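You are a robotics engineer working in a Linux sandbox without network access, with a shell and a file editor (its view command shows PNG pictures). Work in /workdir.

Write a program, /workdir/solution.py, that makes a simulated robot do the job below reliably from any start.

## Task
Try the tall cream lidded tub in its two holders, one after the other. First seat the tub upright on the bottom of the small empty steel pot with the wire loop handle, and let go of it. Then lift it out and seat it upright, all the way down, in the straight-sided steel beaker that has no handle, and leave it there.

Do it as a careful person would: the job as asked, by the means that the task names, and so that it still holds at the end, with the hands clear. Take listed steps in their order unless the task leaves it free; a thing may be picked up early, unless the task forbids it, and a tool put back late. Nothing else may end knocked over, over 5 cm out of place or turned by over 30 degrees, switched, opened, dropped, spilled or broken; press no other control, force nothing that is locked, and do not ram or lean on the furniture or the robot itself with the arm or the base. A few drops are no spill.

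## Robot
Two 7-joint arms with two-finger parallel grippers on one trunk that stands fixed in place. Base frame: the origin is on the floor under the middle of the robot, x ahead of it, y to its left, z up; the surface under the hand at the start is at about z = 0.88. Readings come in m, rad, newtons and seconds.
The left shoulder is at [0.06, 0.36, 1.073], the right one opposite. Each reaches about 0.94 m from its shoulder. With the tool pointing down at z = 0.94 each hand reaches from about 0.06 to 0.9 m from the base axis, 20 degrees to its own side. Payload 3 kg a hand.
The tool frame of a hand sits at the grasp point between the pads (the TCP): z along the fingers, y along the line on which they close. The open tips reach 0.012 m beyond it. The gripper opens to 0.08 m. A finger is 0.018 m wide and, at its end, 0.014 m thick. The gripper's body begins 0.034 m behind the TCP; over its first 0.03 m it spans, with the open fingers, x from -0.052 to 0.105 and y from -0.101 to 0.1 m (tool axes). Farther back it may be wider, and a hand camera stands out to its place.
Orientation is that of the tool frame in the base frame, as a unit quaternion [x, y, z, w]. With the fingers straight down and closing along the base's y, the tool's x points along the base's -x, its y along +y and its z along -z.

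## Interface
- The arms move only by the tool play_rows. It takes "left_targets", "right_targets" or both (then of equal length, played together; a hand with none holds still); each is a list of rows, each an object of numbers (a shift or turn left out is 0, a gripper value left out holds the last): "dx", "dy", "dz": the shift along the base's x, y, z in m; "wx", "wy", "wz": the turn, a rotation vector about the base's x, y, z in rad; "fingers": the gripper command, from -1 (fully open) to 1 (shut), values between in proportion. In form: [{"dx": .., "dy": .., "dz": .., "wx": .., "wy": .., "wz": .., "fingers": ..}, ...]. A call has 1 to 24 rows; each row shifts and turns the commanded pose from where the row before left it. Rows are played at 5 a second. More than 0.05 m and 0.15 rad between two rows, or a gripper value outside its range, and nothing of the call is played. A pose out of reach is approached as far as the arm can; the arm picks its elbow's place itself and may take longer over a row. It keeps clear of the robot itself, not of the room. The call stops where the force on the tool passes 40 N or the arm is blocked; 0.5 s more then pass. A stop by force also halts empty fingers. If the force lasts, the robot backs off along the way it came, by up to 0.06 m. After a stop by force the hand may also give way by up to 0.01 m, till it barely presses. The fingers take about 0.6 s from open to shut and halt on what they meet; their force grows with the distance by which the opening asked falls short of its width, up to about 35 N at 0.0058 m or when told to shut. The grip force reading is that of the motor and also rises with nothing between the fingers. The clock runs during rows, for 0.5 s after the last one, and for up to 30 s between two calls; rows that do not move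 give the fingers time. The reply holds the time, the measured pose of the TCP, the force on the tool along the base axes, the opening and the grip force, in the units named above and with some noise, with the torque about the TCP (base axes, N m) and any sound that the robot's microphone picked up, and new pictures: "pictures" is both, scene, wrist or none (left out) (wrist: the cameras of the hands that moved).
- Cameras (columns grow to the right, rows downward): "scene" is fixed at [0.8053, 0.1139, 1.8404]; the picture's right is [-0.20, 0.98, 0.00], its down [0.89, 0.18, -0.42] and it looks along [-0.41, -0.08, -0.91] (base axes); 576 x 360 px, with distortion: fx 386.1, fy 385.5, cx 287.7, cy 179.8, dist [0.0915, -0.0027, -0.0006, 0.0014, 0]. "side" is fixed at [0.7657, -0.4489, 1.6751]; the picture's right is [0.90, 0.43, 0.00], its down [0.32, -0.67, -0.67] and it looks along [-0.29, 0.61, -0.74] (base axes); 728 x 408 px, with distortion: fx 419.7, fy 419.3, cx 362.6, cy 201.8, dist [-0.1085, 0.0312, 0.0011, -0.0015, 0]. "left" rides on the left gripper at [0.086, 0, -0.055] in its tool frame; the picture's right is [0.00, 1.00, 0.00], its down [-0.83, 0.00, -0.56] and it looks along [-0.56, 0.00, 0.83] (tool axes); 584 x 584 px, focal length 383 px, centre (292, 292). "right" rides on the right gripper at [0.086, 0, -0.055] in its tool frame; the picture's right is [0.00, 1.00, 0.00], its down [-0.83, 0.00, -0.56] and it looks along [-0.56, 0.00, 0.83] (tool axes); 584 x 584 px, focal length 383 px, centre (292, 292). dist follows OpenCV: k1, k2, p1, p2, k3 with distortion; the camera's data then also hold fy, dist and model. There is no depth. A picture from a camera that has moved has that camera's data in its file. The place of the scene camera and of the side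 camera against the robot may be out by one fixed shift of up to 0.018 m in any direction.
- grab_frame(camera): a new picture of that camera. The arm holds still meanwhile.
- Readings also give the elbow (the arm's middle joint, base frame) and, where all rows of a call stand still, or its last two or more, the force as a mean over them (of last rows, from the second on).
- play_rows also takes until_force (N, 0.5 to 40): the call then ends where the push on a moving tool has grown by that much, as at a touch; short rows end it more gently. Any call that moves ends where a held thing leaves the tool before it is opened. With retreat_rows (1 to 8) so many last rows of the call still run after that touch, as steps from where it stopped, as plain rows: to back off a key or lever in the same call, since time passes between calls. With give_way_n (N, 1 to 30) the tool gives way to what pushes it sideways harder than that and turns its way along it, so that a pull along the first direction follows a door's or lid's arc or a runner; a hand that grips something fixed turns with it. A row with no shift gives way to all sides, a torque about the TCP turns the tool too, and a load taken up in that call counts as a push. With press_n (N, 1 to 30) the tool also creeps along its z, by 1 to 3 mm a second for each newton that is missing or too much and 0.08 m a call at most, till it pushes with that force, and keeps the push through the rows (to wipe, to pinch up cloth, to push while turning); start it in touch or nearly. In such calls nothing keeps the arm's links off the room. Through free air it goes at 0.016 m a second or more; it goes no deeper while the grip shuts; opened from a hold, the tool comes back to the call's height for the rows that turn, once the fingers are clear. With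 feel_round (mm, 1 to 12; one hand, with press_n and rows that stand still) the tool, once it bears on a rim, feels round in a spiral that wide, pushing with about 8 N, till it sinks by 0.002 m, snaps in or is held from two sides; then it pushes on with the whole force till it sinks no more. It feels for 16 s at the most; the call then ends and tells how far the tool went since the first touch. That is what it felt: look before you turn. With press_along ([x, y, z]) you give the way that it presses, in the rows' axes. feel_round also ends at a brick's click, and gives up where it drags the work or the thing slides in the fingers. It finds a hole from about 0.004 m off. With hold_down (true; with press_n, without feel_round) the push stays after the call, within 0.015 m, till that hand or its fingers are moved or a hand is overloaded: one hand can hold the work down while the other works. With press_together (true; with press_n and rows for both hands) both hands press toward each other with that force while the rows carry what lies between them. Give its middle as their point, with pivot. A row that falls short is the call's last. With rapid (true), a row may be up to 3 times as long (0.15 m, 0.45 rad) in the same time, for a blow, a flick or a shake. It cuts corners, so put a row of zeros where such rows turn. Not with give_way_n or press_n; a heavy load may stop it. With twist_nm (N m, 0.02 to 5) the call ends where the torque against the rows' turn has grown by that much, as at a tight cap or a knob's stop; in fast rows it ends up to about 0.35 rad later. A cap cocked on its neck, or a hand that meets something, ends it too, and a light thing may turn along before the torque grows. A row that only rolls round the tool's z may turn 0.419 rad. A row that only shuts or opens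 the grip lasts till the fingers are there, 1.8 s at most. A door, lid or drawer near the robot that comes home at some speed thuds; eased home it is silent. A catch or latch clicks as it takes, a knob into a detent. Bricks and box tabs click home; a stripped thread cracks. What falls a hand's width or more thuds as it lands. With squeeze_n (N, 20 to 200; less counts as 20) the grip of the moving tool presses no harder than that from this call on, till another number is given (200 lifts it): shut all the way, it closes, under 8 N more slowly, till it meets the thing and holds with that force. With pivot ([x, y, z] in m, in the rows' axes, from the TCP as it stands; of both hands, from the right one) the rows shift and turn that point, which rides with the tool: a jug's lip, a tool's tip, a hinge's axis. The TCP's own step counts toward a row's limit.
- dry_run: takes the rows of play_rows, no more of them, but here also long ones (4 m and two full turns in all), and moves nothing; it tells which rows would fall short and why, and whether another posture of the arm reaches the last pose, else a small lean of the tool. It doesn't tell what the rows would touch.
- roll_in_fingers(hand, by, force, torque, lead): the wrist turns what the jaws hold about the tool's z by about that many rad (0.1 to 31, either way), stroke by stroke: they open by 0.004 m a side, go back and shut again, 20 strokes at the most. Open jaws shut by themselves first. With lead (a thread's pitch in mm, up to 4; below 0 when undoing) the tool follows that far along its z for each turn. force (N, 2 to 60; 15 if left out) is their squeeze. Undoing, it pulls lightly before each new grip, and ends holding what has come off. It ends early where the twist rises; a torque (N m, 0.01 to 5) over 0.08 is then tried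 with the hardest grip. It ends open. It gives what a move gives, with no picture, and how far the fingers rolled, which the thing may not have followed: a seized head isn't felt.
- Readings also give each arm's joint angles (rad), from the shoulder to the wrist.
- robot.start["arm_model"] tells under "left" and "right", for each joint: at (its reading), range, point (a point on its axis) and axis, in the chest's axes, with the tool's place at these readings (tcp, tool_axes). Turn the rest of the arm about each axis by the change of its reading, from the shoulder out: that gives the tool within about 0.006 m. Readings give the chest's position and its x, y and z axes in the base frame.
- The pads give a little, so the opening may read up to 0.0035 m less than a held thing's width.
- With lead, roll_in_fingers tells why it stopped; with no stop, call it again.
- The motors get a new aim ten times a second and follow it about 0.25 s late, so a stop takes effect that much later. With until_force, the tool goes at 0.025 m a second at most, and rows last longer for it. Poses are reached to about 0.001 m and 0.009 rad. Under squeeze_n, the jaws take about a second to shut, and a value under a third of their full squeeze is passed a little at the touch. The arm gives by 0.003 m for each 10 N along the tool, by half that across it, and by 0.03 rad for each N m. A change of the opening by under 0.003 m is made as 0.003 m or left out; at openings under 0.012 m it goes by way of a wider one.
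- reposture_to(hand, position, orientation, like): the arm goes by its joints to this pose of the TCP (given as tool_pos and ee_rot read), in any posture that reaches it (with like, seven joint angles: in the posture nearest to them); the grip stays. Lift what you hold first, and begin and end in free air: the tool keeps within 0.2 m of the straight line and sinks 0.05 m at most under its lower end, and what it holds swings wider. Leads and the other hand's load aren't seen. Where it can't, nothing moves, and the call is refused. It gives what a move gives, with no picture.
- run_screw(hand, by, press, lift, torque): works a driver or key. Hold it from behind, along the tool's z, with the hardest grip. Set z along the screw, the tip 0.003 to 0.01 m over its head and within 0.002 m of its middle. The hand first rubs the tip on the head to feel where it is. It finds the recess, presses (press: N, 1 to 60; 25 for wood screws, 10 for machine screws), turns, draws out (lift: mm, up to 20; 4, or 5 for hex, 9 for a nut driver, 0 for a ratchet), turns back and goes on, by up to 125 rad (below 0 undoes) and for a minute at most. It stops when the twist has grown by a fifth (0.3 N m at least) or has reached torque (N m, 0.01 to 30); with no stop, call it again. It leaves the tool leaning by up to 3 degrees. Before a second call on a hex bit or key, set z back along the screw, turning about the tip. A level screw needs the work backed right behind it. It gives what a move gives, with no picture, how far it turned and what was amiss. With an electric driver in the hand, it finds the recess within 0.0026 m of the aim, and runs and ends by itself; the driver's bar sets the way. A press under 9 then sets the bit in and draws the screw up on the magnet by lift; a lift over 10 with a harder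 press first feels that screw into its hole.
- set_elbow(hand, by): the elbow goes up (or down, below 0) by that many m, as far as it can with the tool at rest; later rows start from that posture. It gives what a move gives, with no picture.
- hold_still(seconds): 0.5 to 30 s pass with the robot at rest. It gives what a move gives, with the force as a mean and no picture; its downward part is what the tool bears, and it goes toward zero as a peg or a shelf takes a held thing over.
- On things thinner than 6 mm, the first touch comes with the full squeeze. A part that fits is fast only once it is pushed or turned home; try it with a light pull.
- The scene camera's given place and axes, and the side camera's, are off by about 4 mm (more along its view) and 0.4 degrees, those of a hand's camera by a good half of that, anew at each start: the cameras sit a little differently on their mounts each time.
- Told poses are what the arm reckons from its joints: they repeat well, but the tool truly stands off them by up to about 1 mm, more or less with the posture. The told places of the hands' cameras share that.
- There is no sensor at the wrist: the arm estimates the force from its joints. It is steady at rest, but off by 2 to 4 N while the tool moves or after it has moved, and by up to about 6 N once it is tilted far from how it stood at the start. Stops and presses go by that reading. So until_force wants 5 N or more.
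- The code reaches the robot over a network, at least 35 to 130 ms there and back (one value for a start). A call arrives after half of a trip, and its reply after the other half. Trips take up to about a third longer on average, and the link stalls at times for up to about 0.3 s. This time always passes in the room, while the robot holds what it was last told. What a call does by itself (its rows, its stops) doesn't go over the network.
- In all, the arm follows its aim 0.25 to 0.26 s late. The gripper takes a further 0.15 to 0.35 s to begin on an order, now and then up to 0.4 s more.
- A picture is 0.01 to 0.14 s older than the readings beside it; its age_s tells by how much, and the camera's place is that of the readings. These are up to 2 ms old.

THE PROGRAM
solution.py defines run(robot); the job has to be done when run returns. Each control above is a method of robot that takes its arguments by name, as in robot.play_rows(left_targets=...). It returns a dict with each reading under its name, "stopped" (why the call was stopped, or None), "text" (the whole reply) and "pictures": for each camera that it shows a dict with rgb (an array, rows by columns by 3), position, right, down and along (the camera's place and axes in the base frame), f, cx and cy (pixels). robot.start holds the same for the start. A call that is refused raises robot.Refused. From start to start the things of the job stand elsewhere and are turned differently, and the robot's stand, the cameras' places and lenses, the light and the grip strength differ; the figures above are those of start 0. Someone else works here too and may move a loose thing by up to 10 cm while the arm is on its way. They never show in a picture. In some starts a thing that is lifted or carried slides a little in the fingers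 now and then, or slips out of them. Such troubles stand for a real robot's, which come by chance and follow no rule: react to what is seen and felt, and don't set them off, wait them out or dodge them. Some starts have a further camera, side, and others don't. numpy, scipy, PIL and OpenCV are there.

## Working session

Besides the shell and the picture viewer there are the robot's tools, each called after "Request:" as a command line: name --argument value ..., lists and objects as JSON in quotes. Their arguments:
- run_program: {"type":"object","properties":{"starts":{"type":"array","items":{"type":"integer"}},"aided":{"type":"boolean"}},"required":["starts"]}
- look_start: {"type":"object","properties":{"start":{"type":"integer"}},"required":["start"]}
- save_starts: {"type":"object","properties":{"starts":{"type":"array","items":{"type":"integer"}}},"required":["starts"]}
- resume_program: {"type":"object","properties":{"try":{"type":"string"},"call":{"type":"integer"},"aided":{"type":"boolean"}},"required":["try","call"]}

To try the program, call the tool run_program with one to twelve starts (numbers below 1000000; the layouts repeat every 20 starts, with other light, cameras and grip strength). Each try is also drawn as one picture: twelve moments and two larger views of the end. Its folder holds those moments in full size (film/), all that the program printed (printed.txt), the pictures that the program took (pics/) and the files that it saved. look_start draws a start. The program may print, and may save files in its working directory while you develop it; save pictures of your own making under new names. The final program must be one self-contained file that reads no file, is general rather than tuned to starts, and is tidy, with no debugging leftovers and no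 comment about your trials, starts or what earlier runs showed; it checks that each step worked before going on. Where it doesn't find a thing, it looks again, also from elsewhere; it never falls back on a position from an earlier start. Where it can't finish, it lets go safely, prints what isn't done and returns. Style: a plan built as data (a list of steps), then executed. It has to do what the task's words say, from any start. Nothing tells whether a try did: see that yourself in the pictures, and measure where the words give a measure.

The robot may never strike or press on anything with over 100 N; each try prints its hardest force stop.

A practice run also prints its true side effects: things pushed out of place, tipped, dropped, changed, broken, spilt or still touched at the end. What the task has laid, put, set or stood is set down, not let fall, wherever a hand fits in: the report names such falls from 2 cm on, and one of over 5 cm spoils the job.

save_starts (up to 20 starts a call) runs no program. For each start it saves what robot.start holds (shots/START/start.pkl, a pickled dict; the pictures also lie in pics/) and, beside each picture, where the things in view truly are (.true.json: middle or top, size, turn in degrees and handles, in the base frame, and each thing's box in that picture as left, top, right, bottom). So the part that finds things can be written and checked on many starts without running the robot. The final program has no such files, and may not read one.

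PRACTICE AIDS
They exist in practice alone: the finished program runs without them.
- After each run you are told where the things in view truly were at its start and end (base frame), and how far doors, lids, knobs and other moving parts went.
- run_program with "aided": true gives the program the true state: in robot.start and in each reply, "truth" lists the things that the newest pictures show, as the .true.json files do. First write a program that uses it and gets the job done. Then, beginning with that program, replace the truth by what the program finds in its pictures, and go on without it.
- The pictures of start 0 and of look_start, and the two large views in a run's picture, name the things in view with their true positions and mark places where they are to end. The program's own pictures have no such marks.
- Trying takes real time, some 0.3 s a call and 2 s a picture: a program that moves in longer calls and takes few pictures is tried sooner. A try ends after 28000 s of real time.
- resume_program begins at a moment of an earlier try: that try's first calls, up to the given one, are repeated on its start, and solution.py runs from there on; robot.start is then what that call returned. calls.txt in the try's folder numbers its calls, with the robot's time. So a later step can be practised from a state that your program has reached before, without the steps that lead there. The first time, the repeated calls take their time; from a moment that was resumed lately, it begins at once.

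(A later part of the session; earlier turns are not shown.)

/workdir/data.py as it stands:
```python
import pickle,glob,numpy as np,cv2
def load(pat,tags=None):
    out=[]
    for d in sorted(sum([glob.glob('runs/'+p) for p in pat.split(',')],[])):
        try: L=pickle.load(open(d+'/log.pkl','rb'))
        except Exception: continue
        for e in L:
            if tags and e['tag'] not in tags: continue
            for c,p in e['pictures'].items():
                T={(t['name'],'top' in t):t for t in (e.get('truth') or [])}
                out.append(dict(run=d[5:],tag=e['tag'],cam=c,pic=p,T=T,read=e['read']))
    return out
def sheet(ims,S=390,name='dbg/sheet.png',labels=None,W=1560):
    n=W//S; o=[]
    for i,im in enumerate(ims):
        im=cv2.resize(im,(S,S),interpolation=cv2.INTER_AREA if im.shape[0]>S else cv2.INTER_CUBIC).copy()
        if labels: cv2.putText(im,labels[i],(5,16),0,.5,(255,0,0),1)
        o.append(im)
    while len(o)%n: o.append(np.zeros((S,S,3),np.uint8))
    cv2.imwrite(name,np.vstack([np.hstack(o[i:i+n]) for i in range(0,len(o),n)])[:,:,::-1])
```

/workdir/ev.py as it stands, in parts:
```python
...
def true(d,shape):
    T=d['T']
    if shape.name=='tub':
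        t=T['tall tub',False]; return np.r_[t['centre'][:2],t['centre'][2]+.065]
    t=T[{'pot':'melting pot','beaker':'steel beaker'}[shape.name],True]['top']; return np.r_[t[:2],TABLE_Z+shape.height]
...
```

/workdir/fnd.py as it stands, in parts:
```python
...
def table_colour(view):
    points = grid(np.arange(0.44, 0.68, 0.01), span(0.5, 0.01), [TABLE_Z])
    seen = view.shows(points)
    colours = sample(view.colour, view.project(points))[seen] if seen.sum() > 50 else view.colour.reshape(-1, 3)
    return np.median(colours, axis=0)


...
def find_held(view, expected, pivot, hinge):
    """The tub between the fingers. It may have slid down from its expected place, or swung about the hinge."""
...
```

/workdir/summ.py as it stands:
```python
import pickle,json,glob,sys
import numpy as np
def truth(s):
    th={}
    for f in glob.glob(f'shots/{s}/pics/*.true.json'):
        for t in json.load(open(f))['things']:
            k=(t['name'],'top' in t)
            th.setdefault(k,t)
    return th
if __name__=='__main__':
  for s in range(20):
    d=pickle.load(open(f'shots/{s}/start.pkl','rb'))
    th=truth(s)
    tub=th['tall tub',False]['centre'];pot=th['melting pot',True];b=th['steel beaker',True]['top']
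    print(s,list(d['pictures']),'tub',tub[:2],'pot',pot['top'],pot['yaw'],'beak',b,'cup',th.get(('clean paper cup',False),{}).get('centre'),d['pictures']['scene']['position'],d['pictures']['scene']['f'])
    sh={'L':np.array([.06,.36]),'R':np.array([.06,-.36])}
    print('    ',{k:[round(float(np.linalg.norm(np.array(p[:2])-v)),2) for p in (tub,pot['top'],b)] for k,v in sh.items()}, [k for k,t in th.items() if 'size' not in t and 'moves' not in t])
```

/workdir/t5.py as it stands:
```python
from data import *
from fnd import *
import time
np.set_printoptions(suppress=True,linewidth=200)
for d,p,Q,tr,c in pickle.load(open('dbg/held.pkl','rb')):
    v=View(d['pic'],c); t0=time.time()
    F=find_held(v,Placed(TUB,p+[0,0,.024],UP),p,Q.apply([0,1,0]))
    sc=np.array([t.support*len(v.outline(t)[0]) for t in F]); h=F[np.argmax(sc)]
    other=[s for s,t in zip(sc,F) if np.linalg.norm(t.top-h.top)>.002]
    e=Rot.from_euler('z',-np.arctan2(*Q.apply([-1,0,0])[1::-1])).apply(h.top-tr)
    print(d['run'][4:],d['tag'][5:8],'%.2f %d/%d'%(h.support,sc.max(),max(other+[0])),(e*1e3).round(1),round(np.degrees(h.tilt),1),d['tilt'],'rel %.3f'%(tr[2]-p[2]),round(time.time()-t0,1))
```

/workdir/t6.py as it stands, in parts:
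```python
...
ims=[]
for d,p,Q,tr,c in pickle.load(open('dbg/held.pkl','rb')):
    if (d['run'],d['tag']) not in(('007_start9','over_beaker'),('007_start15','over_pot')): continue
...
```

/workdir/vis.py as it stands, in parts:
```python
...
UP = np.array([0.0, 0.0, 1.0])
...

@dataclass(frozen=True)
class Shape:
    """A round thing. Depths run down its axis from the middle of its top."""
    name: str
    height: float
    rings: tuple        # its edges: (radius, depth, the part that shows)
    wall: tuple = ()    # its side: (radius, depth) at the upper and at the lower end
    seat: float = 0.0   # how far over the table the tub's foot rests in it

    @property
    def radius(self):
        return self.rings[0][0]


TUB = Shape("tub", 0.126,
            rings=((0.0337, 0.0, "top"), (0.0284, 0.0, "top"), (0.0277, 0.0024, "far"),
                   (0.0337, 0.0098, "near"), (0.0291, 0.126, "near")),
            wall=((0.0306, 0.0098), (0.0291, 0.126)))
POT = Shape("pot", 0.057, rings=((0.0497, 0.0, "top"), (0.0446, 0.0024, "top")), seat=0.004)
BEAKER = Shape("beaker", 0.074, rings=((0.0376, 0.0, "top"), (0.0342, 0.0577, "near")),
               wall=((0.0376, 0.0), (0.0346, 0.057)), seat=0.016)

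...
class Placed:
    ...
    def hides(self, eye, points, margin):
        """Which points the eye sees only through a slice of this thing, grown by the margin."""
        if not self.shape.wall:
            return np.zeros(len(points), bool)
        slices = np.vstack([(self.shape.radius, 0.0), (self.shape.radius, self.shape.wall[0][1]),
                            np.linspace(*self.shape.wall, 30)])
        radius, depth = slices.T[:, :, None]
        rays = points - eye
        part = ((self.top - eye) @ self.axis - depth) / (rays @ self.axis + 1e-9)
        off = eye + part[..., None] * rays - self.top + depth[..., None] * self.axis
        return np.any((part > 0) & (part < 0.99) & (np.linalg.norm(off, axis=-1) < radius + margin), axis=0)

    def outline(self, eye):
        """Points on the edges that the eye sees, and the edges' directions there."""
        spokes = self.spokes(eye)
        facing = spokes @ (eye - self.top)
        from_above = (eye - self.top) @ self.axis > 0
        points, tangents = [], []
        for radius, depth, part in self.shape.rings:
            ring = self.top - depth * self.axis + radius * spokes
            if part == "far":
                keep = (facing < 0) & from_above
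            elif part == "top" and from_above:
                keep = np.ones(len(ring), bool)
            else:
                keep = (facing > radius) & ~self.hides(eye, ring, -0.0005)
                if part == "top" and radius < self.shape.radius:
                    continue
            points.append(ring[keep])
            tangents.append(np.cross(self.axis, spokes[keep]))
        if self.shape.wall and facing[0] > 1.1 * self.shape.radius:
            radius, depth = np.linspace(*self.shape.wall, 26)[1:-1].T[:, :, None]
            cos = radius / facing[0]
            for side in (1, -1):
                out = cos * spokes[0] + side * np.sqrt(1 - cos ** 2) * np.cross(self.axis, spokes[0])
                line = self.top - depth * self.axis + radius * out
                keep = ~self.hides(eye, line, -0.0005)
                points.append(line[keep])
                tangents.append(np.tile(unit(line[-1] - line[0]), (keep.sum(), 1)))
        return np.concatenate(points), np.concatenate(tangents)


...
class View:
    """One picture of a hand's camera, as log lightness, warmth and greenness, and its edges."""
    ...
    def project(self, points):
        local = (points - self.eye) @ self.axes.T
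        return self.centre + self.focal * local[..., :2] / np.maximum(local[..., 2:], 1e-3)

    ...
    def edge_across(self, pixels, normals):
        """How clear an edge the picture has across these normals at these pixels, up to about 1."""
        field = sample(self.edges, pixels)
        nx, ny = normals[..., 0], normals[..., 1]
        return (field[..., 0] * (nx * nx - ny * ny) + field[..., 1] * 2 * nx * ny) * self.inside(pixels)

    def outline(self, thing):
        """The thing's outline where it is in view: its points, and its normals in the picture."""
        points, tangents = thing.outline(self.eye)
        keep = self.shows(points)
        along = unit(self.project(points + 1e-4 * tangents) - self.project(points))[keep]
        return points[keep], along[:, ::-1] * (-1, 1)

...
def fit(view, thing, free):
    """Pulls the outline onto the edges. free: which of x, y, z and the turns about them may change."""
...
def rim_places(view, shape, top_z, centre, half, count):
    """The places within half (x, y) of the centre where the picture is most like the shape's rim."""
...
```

View /workdir/dbg/sheet.png

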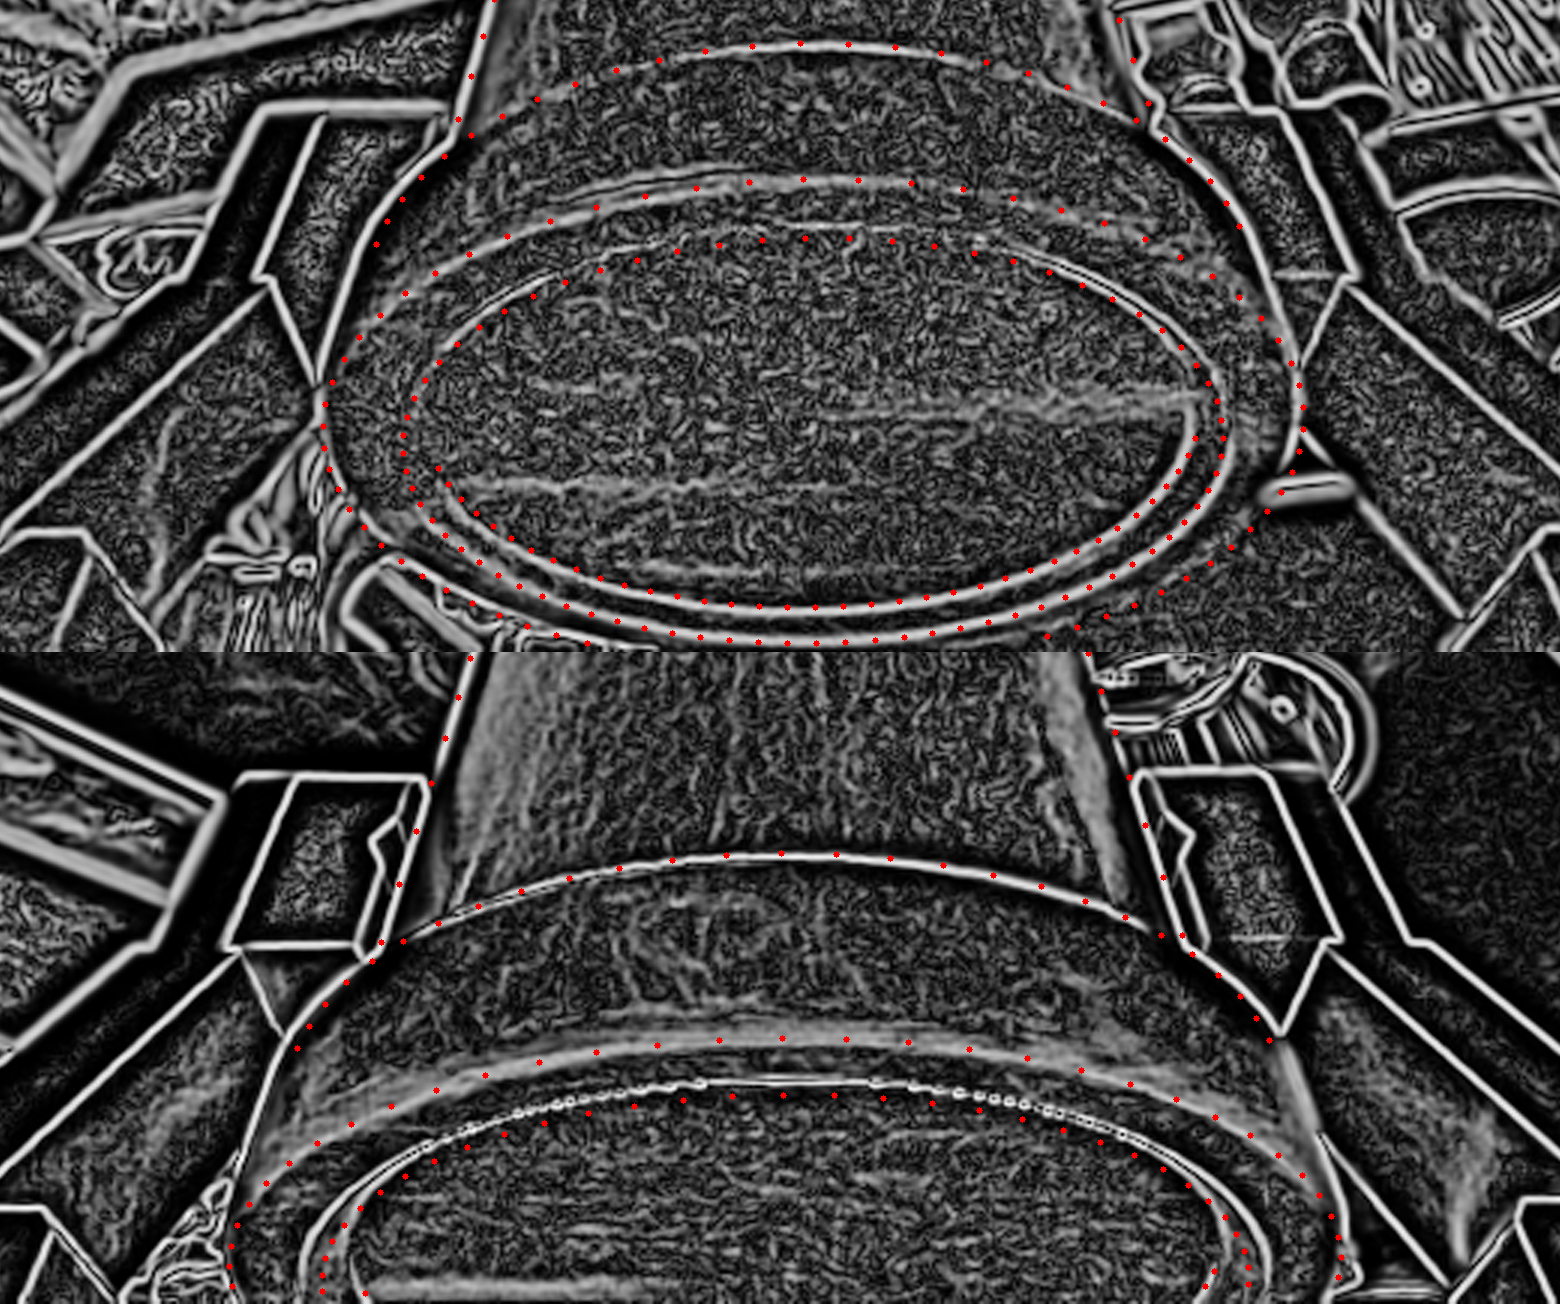

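```bash
cd /workdir; cp vis.py dbg/vis_old.py; python - <<'E'
s=open('vis.py').read()
s=s.replace("""    wall: tuple = ()    # its side: (radius, depth) at the upper and at the lower end
""","""    walls: tuple = ()   # its sides: (radius, depth) at the upper and at the lower end of each
""")
s=s.replace("wall=((0.0306, 0.0098), (0.0291, 0.126)))","walls=(((0.0341, 0.001), (0.0341, 0.0098)), ((0.0306, 0.0098), (0.0291, 0.126))))")
s=s.replace("wall=((0.0376, 0.0), (0.0346, 0.057)), seat","walls=(((0.0376, 0.0), (0.0346, 0.057)),), seat")
s=s.replace("""        if not self.shape.wall:
            return np.zeros(len(points), bool)
        slices = np.vstack([(self.shape.radius, 0.0), (self.shape.radius, self.shape.wall[0][1]),
                            np.linspace(*self.shape.wall, 30)])
        radius, depth = slices.T[:, :, None]
""","""        slices = np.vstack([(self.shape.radius, 0.0)] + [wall_steps(wall) for wall in self.shape.walls])
        radius, depth = slices.T[:, :, None]
""")
s=s.replace("""        if self.shape.wall and facing[0] > 1.1 * self.shape.radius:
            radius, depth = np.linspace(*self.shape.wall, 26)[1:-1].T[:, :, None]
""","""        for wall in self.shape.walls if facing[0] > 1.1 * self.shape.radius else ():
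            radius, depth = wall_steps(wall)[1:-1].T[:, :, None]
""")
s=s.replace("""@dataclass
class Placed:""","""def wall_steps(wall):
    return np.linspace(*wall, 26 if wall[1][1] - wall[0][1] > 0.02 else 7)


@dataclass
class Placed:""")
s=s.replace("""                keep = (facing > radius) & ~self.hides(eye, ring, -0.0005)""","""                keep = (facing > radius) & ~self.hides(eye, ring, -0.0008)""")
s=s.replace("""                keep = ~self.hides(eye, line, -0.0005)""","""                keep = ~self.hides(eye, line, -0.0008)""")
open('vis.py','w').write(s)
E
cat > t7.py <<'E'
from ev import *
import vis
np.set_printoptions(suppress=True,linewidth=200)
C={};G=[];N=[]
def best(v,tr): return max((fit(v,Placed(TUB,q,UP),(0,1,2)) for dz in(-.004,0,.004) for q in rim_places(v,TUB,tr[2]+dz,tr,(.02,.02),1)),key=lambda t:t.support)
for d in load('006*,007*',['tubfar','tubnear','over_pot','over_beaker']):
    p=np.array(d['read'][d['cam']+'_tool_pos']); Q=Rot.from_quat(d['read'][d['cam']+'_ee_rot']); tr=true(d,TUB)
    if d['tag'][0]=='t':
        v=View(d['pic']); t=best(v,tr); N.append((d['tag'],d['pic'],t.top))
        if d['tag']=='tubnear': C.setdefault(d['run'],[]).append(Q.inv().apply(tr-t.top))
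    else: G.append((d,p,Q,tr))
G=[(dict(run=d['run'],tag=d['tag'],pic=d['pic'],tilt=d['T']['tall tub',False]['tilt']),p,Q,tr,Q.apply(np.mean(C[d['run']],0))) for d,p,Q,tr in G]
pickle.dump(G,open('dbg/held.pkl','wb')); pickle.dump(N,open('dbg/near.pkl','wb'))
E
cat > t8.py <<'E'
from ev import *
np.set_printoptions(suppress=True,linewidth=200)
S={'held':[],'tubnear':[],'tubfar':[]}
for d,p,Q,tr,c in pickle.load(open('dbg/held.pkl','rb')):
    if d['tilt']<2: v=View(d['pic'],c); S['held'].append((v,fit(v,Placed(TUB,tr,UP),range(6))))
for tag,pic,top in pickle.load(open('dbg/near.pkl','rb'))[::2]:
    v=View(pic); S[tag].append((v,fit(v,Placed(TUB,top,UP),range(3))))
offs=np.arange(-.002,.00201,.00025)
print('        ',(offs*1e3).round(2))
for k,L in S.items():
    print(k,len(L),np.mean([t.support for v,t in L]))
    for name,mk in [(f'ring{i}{w}',lambda o,i=i,w=w:(Shape('t',.126,((TUB.rings[i][0]+o,)+TUB.rings[i][1:],)),w)) for i,w in((0,1),(0,-1),(1,1),(1,-1),(2,0),(3,0))]+[('side',lambda o:(Shape('t',.126,((.0337,0,'far'),),(((.0341+o,.001),(.0341+o,.0098)),)),2))]:
        row=[]
        for o in offs:
            sh,w=mk(o); vals=[]
            for v,t in L:
                pts,n=v.outline(Placed(sh,t.top,t.axis))
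                if not len(pts): continue
                off=v.eye-t.top; off-=t.axis*(off@t.axis)
                m=np.ones(len(pts),bool) if w==0 else ((t.top-pts)@t.axis>.0005) if w==2 else ((pts-t.top)@off*w>0)
                if m.sum(): vals.append(v.edge_across(v.project(pts[m]),n[m]).mean())
            row.append(np.mean(vals))
        print('%8s'%name,(np.array(row)*100).round().astype(int))
E
python t7.py; python t8.py
```

```text
         [-2.   -1.75 -1.5  -1.25 -1.   -0.75 -0.5  -0.25  0.    0.25  0.5   0.75  1.    1.25  1.5   1.75  2.  ]
held 35 0.77933696958619
  ring01 [ 4  4  6 10 18 31 46 56 54 45 37 30 26 23 21 19 18]
 ring0-1 [22 30 41 50 55 53 42 26 10  2  0 -1 -2 -3 -3 -3 -5]
  ring11 [ 6  5  5  6  6  6  8 11 15 18 22 31 43 37 23 15  9]
 ring1-1 [ 8  9 10 11 14 19 26 35 40 43 49 52 42 28 16  9  5]
  ring20 [-5 -2 -1 -1  1  7 22 47 58 49 38 28 19 12  5  0 -2]
  ring30 [ 5  6  6  7 12 23 37 48 51 46 37 22  9  3  0 -1 -2]
    side [15 15 15 18 19 18 22 33 55 76 70 37 15  8  6  6  6]
tubnear 18 0.8613459232815479
  ring01 [ 2  2  4  8 16 26 40 53 65 73 74 67 54 40 29 22 18]
 ring0-1 [17 26 39 54 69 81 88 91 88 79 66 50 34 22 13  7  4]
  ring11 [14 21 29 38 44 47 45 40 36 40 52 62 61 47 28 13  7]
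 ring1-1 [48 35 21 11  7 12 23 40 60 75 81 78 67 51 33 20 12]
  ring20 [ 8 10 15 23 37 55 72 84 87 79 62 41 24 14 12 17 25]
  ring30 [22 22 22 22 24 31 43 60 73 74 61 41 24 13  6  2  1]
    side [11 18 25 29 38 45 58 77 91 91 74 50 27 11  4  1  1]
tubfar 9 0.9091965906800288
  ring01 [ 4  9 17 30 45 61 74 84 90 91 88 82 73 63 53 44 39]
 ring0-1 [25 34 46 58 70 80 88 92 93 92 89 83 75 66 56 45 34]
  ring11 [29 41 53 62 66 61 50 39 36 44 59 71 73 64 49 32 18]
 ring1-1 [74 65 51 35 22 18 23 37 53 66 73 74 69 60 47 34 23]
  ring20 [18 27 39 52 65 75 82 83 78 67 52 37 27 25 29 39 49]
  ring30 [35 34 36 40 47 55 64 72 75 73 67 56 44 34 25 18 12]
    side [-9223372036854775808 -9223372036854775808                   55                   63                   72                   79                   83                   86                   88
                   89                   88                   82                   72                   59                   44                   30                   19]
```

```bash
cd /workdir; sed -i 's/(0.0284, 0.0, "top")/(0.0291, 0.0, "top")/; s/(0.0341, 0.001), (0.0341, 0.0098)/(0.0343, 0.001), (0.0343, 0.0098)/' vis.py; python t7.py; sed -i 's/sc=np.array(\[t.support\*len/sc=np.array([(t.support-.45)*len/' t5.py; python t5.py
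```

```text
start0 pot 0.88 82/0 [ 0.6 -0.4 -0.9] 0.4 0 rel 0.026 1.3
start0 bea 0.89 85/24 [ 0.2  0.9 -0.8] 0.1 0 rel 0.025 0.8
start1 pot 0.89 84/25 [ 0.8 -0.1 -0.2] 0.3 0 rel 0.025 1.1
start1 bea 0.88 79/33 [ 0.5 -0.9  0.4] 0.2 0 rel 0.025 1.2
start3 pot 0.84 87/40 [0.1 0.2 0.4] 0.1 0 rel 0.022 0.8
start3 bea 0.78 72/53 [0.4 0.7 1. ] 0.2 0 rel 0.022 1.1
start4 pot 0.89 85/7 [-0.5 -0.3  0.9] 0.3 0 rel 0.024 0.7
start4 bea 0.89 79/11 [-0.3 -0.1  0.2] 0.5 0 rel 0.026 1.2
start5 pot 0.86 89/34 [ 1.2 -0.1  0.7] 0.4 0 rel 0.023 0.7
start5 bea 0.88 89/43 [ 1.  -0.8  0.6] 0.5 0 rel 0.025 0.6
start7 pot 0.69 69/44 [0.9 0.  0.5] 0.3 0 rel 0.019 0.6
start7 bea 0.80 98/48 [ 0.5 -0.7 -0.1] 0.2 0 rel 0.023 0.7
start10 pot 0.89 77/29 [0.2 1.  0.9] 0.2 0 rel 0.024 0.7
start10 bea 0.91 82/31 [-0.5  0.5  0.3] 0.5 0 rel 0.025 0.7
start11 pot 0.82 75/25 [ 0.4 -1.   0.3] 0.3 0 rel 0.026 0.7
start11 bea 0.84 78/32 [0.5 0.4 0. ] 0.5 0 rel 0.026 0.7
start12 pot 0.83 81/34 [ 0.6 -0.6  0.7] 0.2 0 rel 0.024 0.7
start12 bea 0.78 95/45 [ 0.9  0.1 -0.2] 0.4 0 rel 0.015 0.7
start13 pot 0.78 88/34 [-5.7 -0.5  0.6] 5.1 5 rel 0.015 0.8
start13 bea 0.89 78/14 [0.7 0.1 0.3] 0.1 0 rel 0.026 0.6
start14 pot 0.87 74/13 [-0.1 -0.9  0.1] 0.6 0 rel 0.026 0.6
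start14 bea 0.88 88/38 [ 0.8 -0.3 -0.1] 0.4 0 rel 0.022 0.6
start15 pot 0.75 82/31 [0.2 0.1 0.2] 0.3 0 rel 0.015 0.6
start15 bea 0.74 79/43 [-0.3  0.1  0.6] 0.6 0 rel 0.014 0.6
start16 pot 0.77 72/31 [-0.   0.1  0.6] 0.3 0 rel 0.025 0.6
start16 bea 0.74 83/45 [0.2 0.4 0.1] 0.5 0 rel 0.014 0.7
start17 pot 0.88 83/3 [ 0.  -0.   0.8] 0.1 0 rel 0.025 0.7
start17 bea 0.91 86/6 [0.8 1.5 0. ] 0.5 0 rel 0.025 0.7
start19 pot 0.76 84/53 [-0.2 -1.2 -0.2] 0.6 1 rel 0.024 0.7
start19 bea 0.82 80/27 [ 0.6 -0.2  0.3] 0.5 0 rel 0.024 0.7
start6 pot 0.88 75/29 [0.  0.9 0.2] 0.5 0 rel 0.025 0.6
start6 bea 0.90 80/22 [0.  0.5 0.1] 0.7 0 rel 0.026 0.8
start8 pot 0.84 82/38 [ 0.3 -0.7  0.1] 0.2 0 rel 0.025 0.6
start8 bea 0.85 80/38 [ 0.4 -0.9 -0.2] 0.4 0 rel 0.026 0.6
start9 pot 0.91 81/27 [0.2 0.6 0.6] 0.2 0 rel 0.024 0.5
start9 bea 0.89 79/25 [0.3 0.5 0.4] 0.5 0 rel 0.025 0.6
```

```bash
cd /workdir; cat > ev2.py <<'E'
import pickle,numpy as np
R=pickle.load(open('dbg/R.pkl','rb')); np.set_printoptions(suppress=True,linewidth=200)
print('min/5%/95%/max of support | light | warm | rim')
grp={'survey':'far','start':'far','tubfar':'far','tubnear':'near','in_pot':'in','in_beaker':'in','over_pot':'over','over_beaker':'over'}
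def pr(n,lab,g,a):
    if len(a): print('%6s %5s %5s %3d'%(n,lab,g,len(a)),' | '.join(' '.join('%5.2f'%x for x in np.nanpercentile(a[:,i],[0,5,95,100])) for i in range(4)))
for n in('tub','pot','beaker'):
  for lab in('true','cup','other'):
    for g in('far','near','in','over'):
      own=lambda r:g not in('in','over') or lab!='true' or n=='tub' or r[3].endswith(n)
      a=np.array([r[6:] for r in R if r[0]==n and r[1]==lab and grp[r[3]]==g and r[10]>.35 and own(r) and (lab=='true' or r[6]>.45)])
      pr(n,lab,g,a)
for r in R:
    s,l,w,ri,v=r[6:11]
    if r[1]!='true' and v>.35 and s>.45 and {'tub':l>-.3 and w>.03,'pot':l<-.2 and w>.06 and ri>0,'beaker':l<-.5 and -.01<w<.1 and ri<.08}[r[0]]: print(r[:5],r[5][:2].round(2),np.array(r[6:13]).round(2))
E
python ev2.py
```

```text
min/5%/95%/max of support | light | warm | rim
   tub  true   far  73  0.36  0.60  0.95  0.97 | -0.12 -0.01  0.10  0.14 |  0.08  0.09  0.13  0.14 | -0.04  0.03  0.10  0.14
   tub  true  near  36  0.37  0.41  0.90  0.90 | -0.17 -0.15  0.10  0.20 |  0.09  0.11  0.14  0.15 | -0.00  0.00  0.16  0.19
   tub  true    in  36  0.73  0.78  0.89  0.92 | -0.13 -0.11  0.17  0.32 |  0.04  0.11  0.13  0.13 |  0.00  0.00  0.15  0.18
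   tub other   far  66  0.45  0.45  0.61  0.67 | -0.90 -0.83 -0.16 -0.14 | -0.02 -0.02  0.15  0.16 | -0.09 -0.03  0.22  0.36
   pot  true   far  60  0.49  0.54  0.98  1.00 | -0.94 -0.91 -0.54 -0.43 |  0.10  0.10  0.15  0.15 | -0.00  0.02  0.38  0.50
   pot  true  near  18  0.42  0.43  0.67  0.68 | -0.95 -0.90 -0.60 -0.60 |  0.13  0.13  0.16  0.17 | -0.00 -0.00  0.09  0.12
   pot  true    in  18  0.66  0.67  0.99  0.99 | -1.24 -1.24 -0.98 -0.84 |  0.15  0.22  0.27  0.28 | -0.01 -0.01  0.27  0.29
   pot  true  over  18  0.57  0.59  0.97  0.97 | -0.89 -0.88 -0.57 -0.23 |  0.02  0.09  0.15  0.16 |  0.01  0.02  0.27  0.27
   pot other   far  28  0.45  0.47  0.57  0.58 | -0.76 -0.42  0.13  0.15 |  0.08  0.08  0.12  0.14 | -0.06 -0.05  0.03  0.08
   pot other  near  47  0.45  0.45  0.65  0.68 | -1.18 -0.57  0.13  0.25 |  0.06  0.06  0.15  1.75 | -0.08 -0.01  0.02  0.03
   pot other    in  10  0.51  0.51  0.61  0.61 | -0.34 -0.29 -0.11 -0.11 |  0.03  0.03  0.08  0.08 | -0.01 -0.01  0.02  0.03
   pot other  over   1  0.50  0.50  0.50  0.50 | -1.49 -1.49 -1.49 -1.49 |  0.09  0.09  0.09  0.09 |  0.11  0.11  0.11  0.11
beaker  true   far  85  0.54  0.60  0.86  0.95 | -0.93 -0.89 -0.70 -0.60 |  0.03  0.03  0.06  0.07 | -0.04 -0.03  0.01  0.03
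beaker  true  near   8  0.40  0.43  0.83  0.84 | -0.98 -0.98 -0.59 -0.56 |  0.04  0.04  0.07  0.08 |  0.00  0.00  0.03  0.04
beaker  true    in  18  0.74  0.76  0.87  0.87 | -1.15 -1.11 -0.96 -0.95 |  0.09  0.10  0.13  0.13 | -0.01 -0.01  0.00  0.01
beaker  true  over  18  0.79  0.80  0.93  0.94 | -0.86 -0.83 -0.24 -0.24 |  0.01  0.01  0.05  0.05 | -0.01 -0.01 -0.00 -0.00
beaker   cup   far  43  0.45  0.46  0.61  0.64 | -0.56 -0.49 -0.32 -0.30 |  0.05  0.05  0.07  0.07 | -0.02 -0.01  0.19  0.21
beaker   cup  near   6  0.46  0.46  0.53  0.54 | -0.41 -0.39 -0.21 -0.20 |  0.04  0.04  0.07  0.07 |  0.16  0.16  0.29  0.30
beaker   cup    in   8  0.45  0.46  0.61  0.64 | -0.47 -0.43 -0.12 -0.11 |  0.03  0.04  0.07  0.07 |  0.02  0.04  0.28  0.29
beaker other   far 212  0.45  0.46  0.72  0.85 | -1.38 -0.81  0.10  0.16 | -0.02 -0.02  0.15  0.16 | -0.08 -0.05  0.17  0.26
beaker other  near  18  0.46  0.46  0.66  0.67 | -0.80 -0.66 -0.03 -0.00 |  0.04  0.04  0.15  0.15 | -0.01 -0.01  0.16  0.17
beaker other    in  32  0.47  0.48  0.68  0.73 | -1.15 -1.12 -0.17 -0.13 |  0.04  0.04  0.23  0.25 | -0.28 -0.03  0.15  0.18
beaker other  over  41  0.45  0.46  0.67  0.71 | -0.82 -0.73 -0.21  0.03 | -0.00  0.01  0.15  0.16 | -0.02 -0.01  0.04  0.20
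('beaker', 'other', '006_start1', 'over_beaker', 'right') [0.5  0.18] [  0.45  -0.68   0.1   -0.     0.81  41.36 269.75]
('pot', 'other', '006_start4', 'over_pot', 'right') [0.85 0.12] [  0.5   -1.49   0.09   0.11   0.49 290.07 -43.37]
('beaker', 'other', '007_start11', 'survey', 'left') [0.38 0.19] [   0.48   -0.74    0.09   -0.08    1.   -160.84   -4.09]
('beaker', 'other', '007_start9', 'survey', 'right') [0.46 0.  ] [  0.49  -0.69   0.04  -0.     1.    -9.04 -19.54]
('pot', 'other', 'shot10', 'start', 'left') [0.85 0.46] [  0.45  -0.64   0.08   0.08   1.   420.69 213.55]
('pot', 'other', 'shot17', 'start', 'left') [0.8  0.41] [  0.47  -0.76   0.08   0.05   0.82 378.47 449.4 ]
('tub', 'other', 'shot35', 'start', 'left') [0.82 0.36] [  0.46  -0.29   0.05   0.17   1.   338.22 453.39]
```

```bash
cd /workdir; cat > ev3.py <<'E'
import pickle,numpy as np
R=pickle.load(open('dbg/R.pkl','rb')); np.set_printoptions(suppress=True,linewidth=200)
LK={'tub':((-.15,.3),(.08,.15),(-.05,.2)),'pot':((-1.3,-.5),(.10,.28),(.02,.5)),'beaker':((-1.2,-.65),(.02,.075),(-.05,.02))}
W=np.array([.6,3,2])
def like(r):
    f=np.array(r[7:10]); lo,hi=np.array(LK[r[0]]).T
    return r[6]-W@np.abs(f-np.clip(f,lo,hi))
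for n in LK:
    own=lambda r:not r[3][:3] in('in_','ove') or n=='tub' or r[3].endswith(n)
    T=sorted([r for r in R if r[0]==n and r[1]=='true' and r[10]>.35 and own(r) and r[3]!='tubnear' and np.isfinite(like(r))],key=like)[:7]
    F=sorted([r for r in R if r[0]==n and r[1]!='true' and r[10]>.35 and np.isfinite(like(r))],key=like)[-7:]
    for r in T+F: print(r[0],r[1],r[2],r[3],r[4],'%.2f'%like(r),r[5][:2].round(2),np.array(r[6:11]).round(2))
E
python ev3.py
```

```text
tub true shot20 start right 0.36 [0.72 0.02] [ 0.36  0.06  0.13 -0.04  0.69]
tub true 006_start0 survey left 0.43 [0.72 0.02] [0.43 0.06 0.09 0.01 1.  ]
tub true shot0 start left 0.46 [0.72 0.02] [0.46 0.05 0.11 0.03 1.  ]
tub true shot0 start right 0.52 [0.72 0.03] [0.52 0.1  0.09 0.04 1.  ]
tub true 006_start7 in_pot left 0.64 [0.75 0.12] [0.78 0.32 0.04 0.15 1.  ]
tub true 007_start16 survey left 0.65 [ 0.45 -0.03] [0.65 0.08 0.12 0.05 1.  ]
tub true 006_start1 survey right 0.70 [ 0.7  -0.31] [0.7  0.04 0.12 0.05 1.  ]
tub other 006_start3 in_beaker right 0.32 [0.77 0.03] [ 0.38 -0.25  0.09 -0.    1.  ]
tub other 006_start5 in_pot right 0.32 [0.5  0.17] [ 0.32 -0.11  0.14 -0.    1.  ]
tub other 007_start8 tubnear right 0.33 [0.61 0.06] [ 0.33 -0.15  0.14  0.    1.  ]
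tub other 006_start7 tubnear left 0.34 [ 0.52 -0.28] [0.34 0.01 0.09 0.   1.  ]
tub other 006_start7 tubnear left 0.35 [ 0.53 -0.27] [ 0.35 -0.07  0.1   0.    1.  ]
tub other shot9 start left 0.36 [0.52 0.23] [ 0.67 -0.68  0.11  0.    0.43]
tub other shot9 start left 0.36 [0.52 0.23] [ 0.67 -0.68  0.11  0.    0.43]
pot true 006_start7 over_pot left 0.25 [0.75 0.12] [ 0.66 -0.23  0.02  0.2   0.68]
pot true 006_start7 survey left 0.47 [0.74 0.12] [ 0.51 -0.43  0.1   0.04  1.  ]
pot true shot27 start left 0.49 [0.75 0.12] [ 0.49 -0.54  0.12  0.2   1.  ]
pot true 007_start15 survey right 0.49 [0.71 0.18] [ 0.49 -0.65  0.13  0.05  0.64]
pot true shot27 start right 0.54 [0.74 0.11] [ 0.55 -0.8   0.12  0.01  0.76]
pot true 007_start15 survey left 0.54 [0.71 0.18] [ 0.54 -0.6   0.12  0.23  1.  ]
pot true 007_start16 over_pot left 0.57 [0.6 0.1] [ 0.57 -0.63  0.11  0.14  0.68]
pot other shot17 start left 0.37 [0.8  0.41] [ 0.44 -0.76  0.08  0.04  0.85]
pot other 007_start16 in_pot left 0.37 [ 0.85 -0.01] [ 0.37 -1.28  0.15  0.03  1.  ]
pot other shot34 start left 0.38 [0.84 0.45] [ 0.42 -0.54  0.1  -0.    1.  ]
pot other shot10 start left 0.38 [0.85 0.46] [ 0.45 -0.64  0.08  0.08  1.  ]
pot other shot37 start left 0.39 [0.79 0.41] [ 0.43 -0.68  0.09  0.02  1.  ]
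pot other 007_start17 tubnear right 0.40 [0.81 0.14] [ 0.53 -1.18  0.06  0.03  0.64]
pot other shot17 start left 0.40 [0.8  0.41] [ 0.47 -0.76  0.08  0.05  0.82]
beaker true 007_start16 tubfar left 0.54 [ 0.61 -0.07] [ 0.54 -0.77  0.05  0.    1.  ]
beaker true 007_start16 survey left 0.57 [ 0.61 -0.07] [ 0.57 -0.8   0.05 -0.01  1.  ]
beaker true shot27 start right 0.58 [ 0.65 -0.15] [ 0.58 -0.84  0.04  0.    1.  ]
beaker true 007_start19 over_beaker left 0.58 [0.69 0.  ] [ 0.86 -0.24  0.01 -0.01  0.6 ]
beaker true 007_start16 over_beaker left 0.60 [ 0.61 -0.07] [ 0.79 -0.35  0.01 -0.    0.61]
beaker true shot31 start left 0.60 [0.54 0.2 ] [ 0.6  -0.75  0.05 -0.    1.  ]
beaker true 007_start12 tubfar left 0.60 [ 0.58 -0.09] [ 0.6  -0.77  0.06  0.    1.  ]
beaker other 007_start15 over_pot left 0.48 [0.7  0.18] [ 0.71 -0.31  0.09  0.    0.64]
beaker other 007_start9 in_pot right 0.49 [0.51 0.21] [ 0.7  -1.    0.15 -0.    0.58]
beaker other shot2 start left 0.49 [0.55 0.13] [ 0.64 -0.82  0.12 -0.01  1.  ]
beaker other 007_start9 survey right 0.49 [0.46 0.  ] [ 0.49 -0.69  0.04 -0.    1.  ]
beaker other 007_start14 over_pot left 0.52 [0.47 0.36] [ 0.67 -0.52  0.1  -0.    0.64]
beaker other 007_start12 in_pot left 0.52 [0.43 0.31] [ 0.73 -1.05  0.14 -0.01  0.58]
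beaker other shot9 start left 0.56 [0.52 0.22] [ 0.69 -0.72  0.12 -0.02  0.46]
```

```bash
cd /workdir; cat > t9.py <<'E'
from ev import *
from fnd import *
np.set_printoptions(suppress=True,linewidth=200)
for run in('006_start7','007_start16','007_start9'):
    print(run,[(d['tag'][:7],d['cam'][0],*table_colour(View(d['pic']))[:2].round(2).tolist()) for d in load(run,['survey','tubfar','tubnear','over_pot','in_pot','over_beaker','in_beaker'])])
TR={(d['run'],d['tag']):true(d,POT if d['tag']=='over_pot' else BEAKER) for d in load('006*,007*',['over_pot','over_beaker'])}
E={}
for d,p,Q,tr,c in pickle.load(open('dbg/held.pkl','rb')):
    v=View(d['pic'],c); s=POT if d['tag']=='over_pot' else BEAKER; ht=TR[d['run'],d['tag']]
    v.blocker=max(find_held(v,Placed(TUB,p+[0,0,.024],UP),p,Q.apply([0,1,0])),key=lambda t:(t.support-.45)*len(v.outline(t)[0]))
    for fr in((0,1),(0,1,2)):
        t=max((fit(v,Placed(s,q,UP),fr) for q in rim_places(v,s,ht[2],ht,(.13,.13),4)),key=lambda t:t.support)
        e=Rot.from_euler('z',-np.arctan2(*Q.apply([-1,0,0])[1::-1])).apply(t.top-ht)
        E.setdefault((s.name,fr),[]).append(np.r_[e*1e3,t.support])
for k,a in E.items(): print(k); print(np.percentile(a,[0,50,100],axis=0).round(2))
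E
python t9.py
```

```text
006_start7 [('survey', 'l', 5.070000171661377, 0.05999999865889549), ('survey', 'r', 5.269999980926514, -0.11999999731779099), ('tubfar', 'l', 4.880000114440918, 0.05999999865889549), ('tubnear', 'l', 4.900000095367432, 0.05999999865889549), ('over_po', 'l', 4.550000190734863, 0.1599999964237213), ('in_pot', 'l', 4.690000057220459, 0.14000000059604645), ('tubnear', 'l', 4.989999771118164, 0.05000000074505806), ('over_be', 'l', 4.989999771118164, 0.05999999865889549), ('in_beak', 'l', 4.949999809265137, 0.05999999865889549)]
007_start16 [('survey', 'l', 5.260000228881836, 0.03999999910593033), ('survey', 'r', 5.269999980926514, 0.019999999552965164), ('tubfar', 'l', 5.21999979019165, 0.03999999910593033), ('tubnear', 'l', 5.28000020980835, 0.03999999910593033), ('over_po', 'l', 5.159999847412109, 0.03999999910593033), ('in_pot', 'l', 5.150000095367432, 0.03999999910593033), ('tubnear', 'l', 5.179999828338623, 0.03999999910593033), ('over_be', 'l', 5.179999828338623, 0.029999999329447746), ('in_beak', 'l', 5.21999979019165, 0.029999999329447746)]
007_start9 [('survey', 'l', 5.289999961853027, 0.03999999910593033), ('survey', 'r', 5.309999942779541, 0.029999999329447746), ('tubfar', 'r', 5.309999942779541, 0.029999999329447746), ('tubnear', 'r', 5.309999942779541, 0.029999999329447746), ('over_po', 'r', 5.159999847412109, 0.03999999910593033), ('in_pot', 'r', 5.21999979019165, 0.03999999910593033), ('tubnear', 'r', 5.190000057220459, 0.03999999910593033), ('over_be', 'r', 4.900000095367432, 0.07000000029802322), ('in_beak', 'r', 5.25, 0.03999999910593033)]
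('pot', (0, 1))
[[-1.44 -0.42  0.    0.91]
 [-0.85  0.44  0.    0.94]
 [-0.11  0.97  0.    0.98]]
('pot', (0, 1, 2))
[[-1.21 -0.41 -1.58  0.9 ]
 [-0.74  0.47 -0.68  0.95]
 [ 0.05  1.02 -0.02  0.99]]
('beaker', (0, 1))
[[-0.99 -0.45  0.    0.85]
 [ 0.48  0.22  0.    0.9 ]
 [ 1.    0.99  0.    0.95]]
('beaker', (0, 1, 2))
[[-1.04 -0.46 -1.02  0.85]
 [ 0.37  0.22  0.69  0.9 ]
 [ 0.8   0.97  1.36  0.96]]
```

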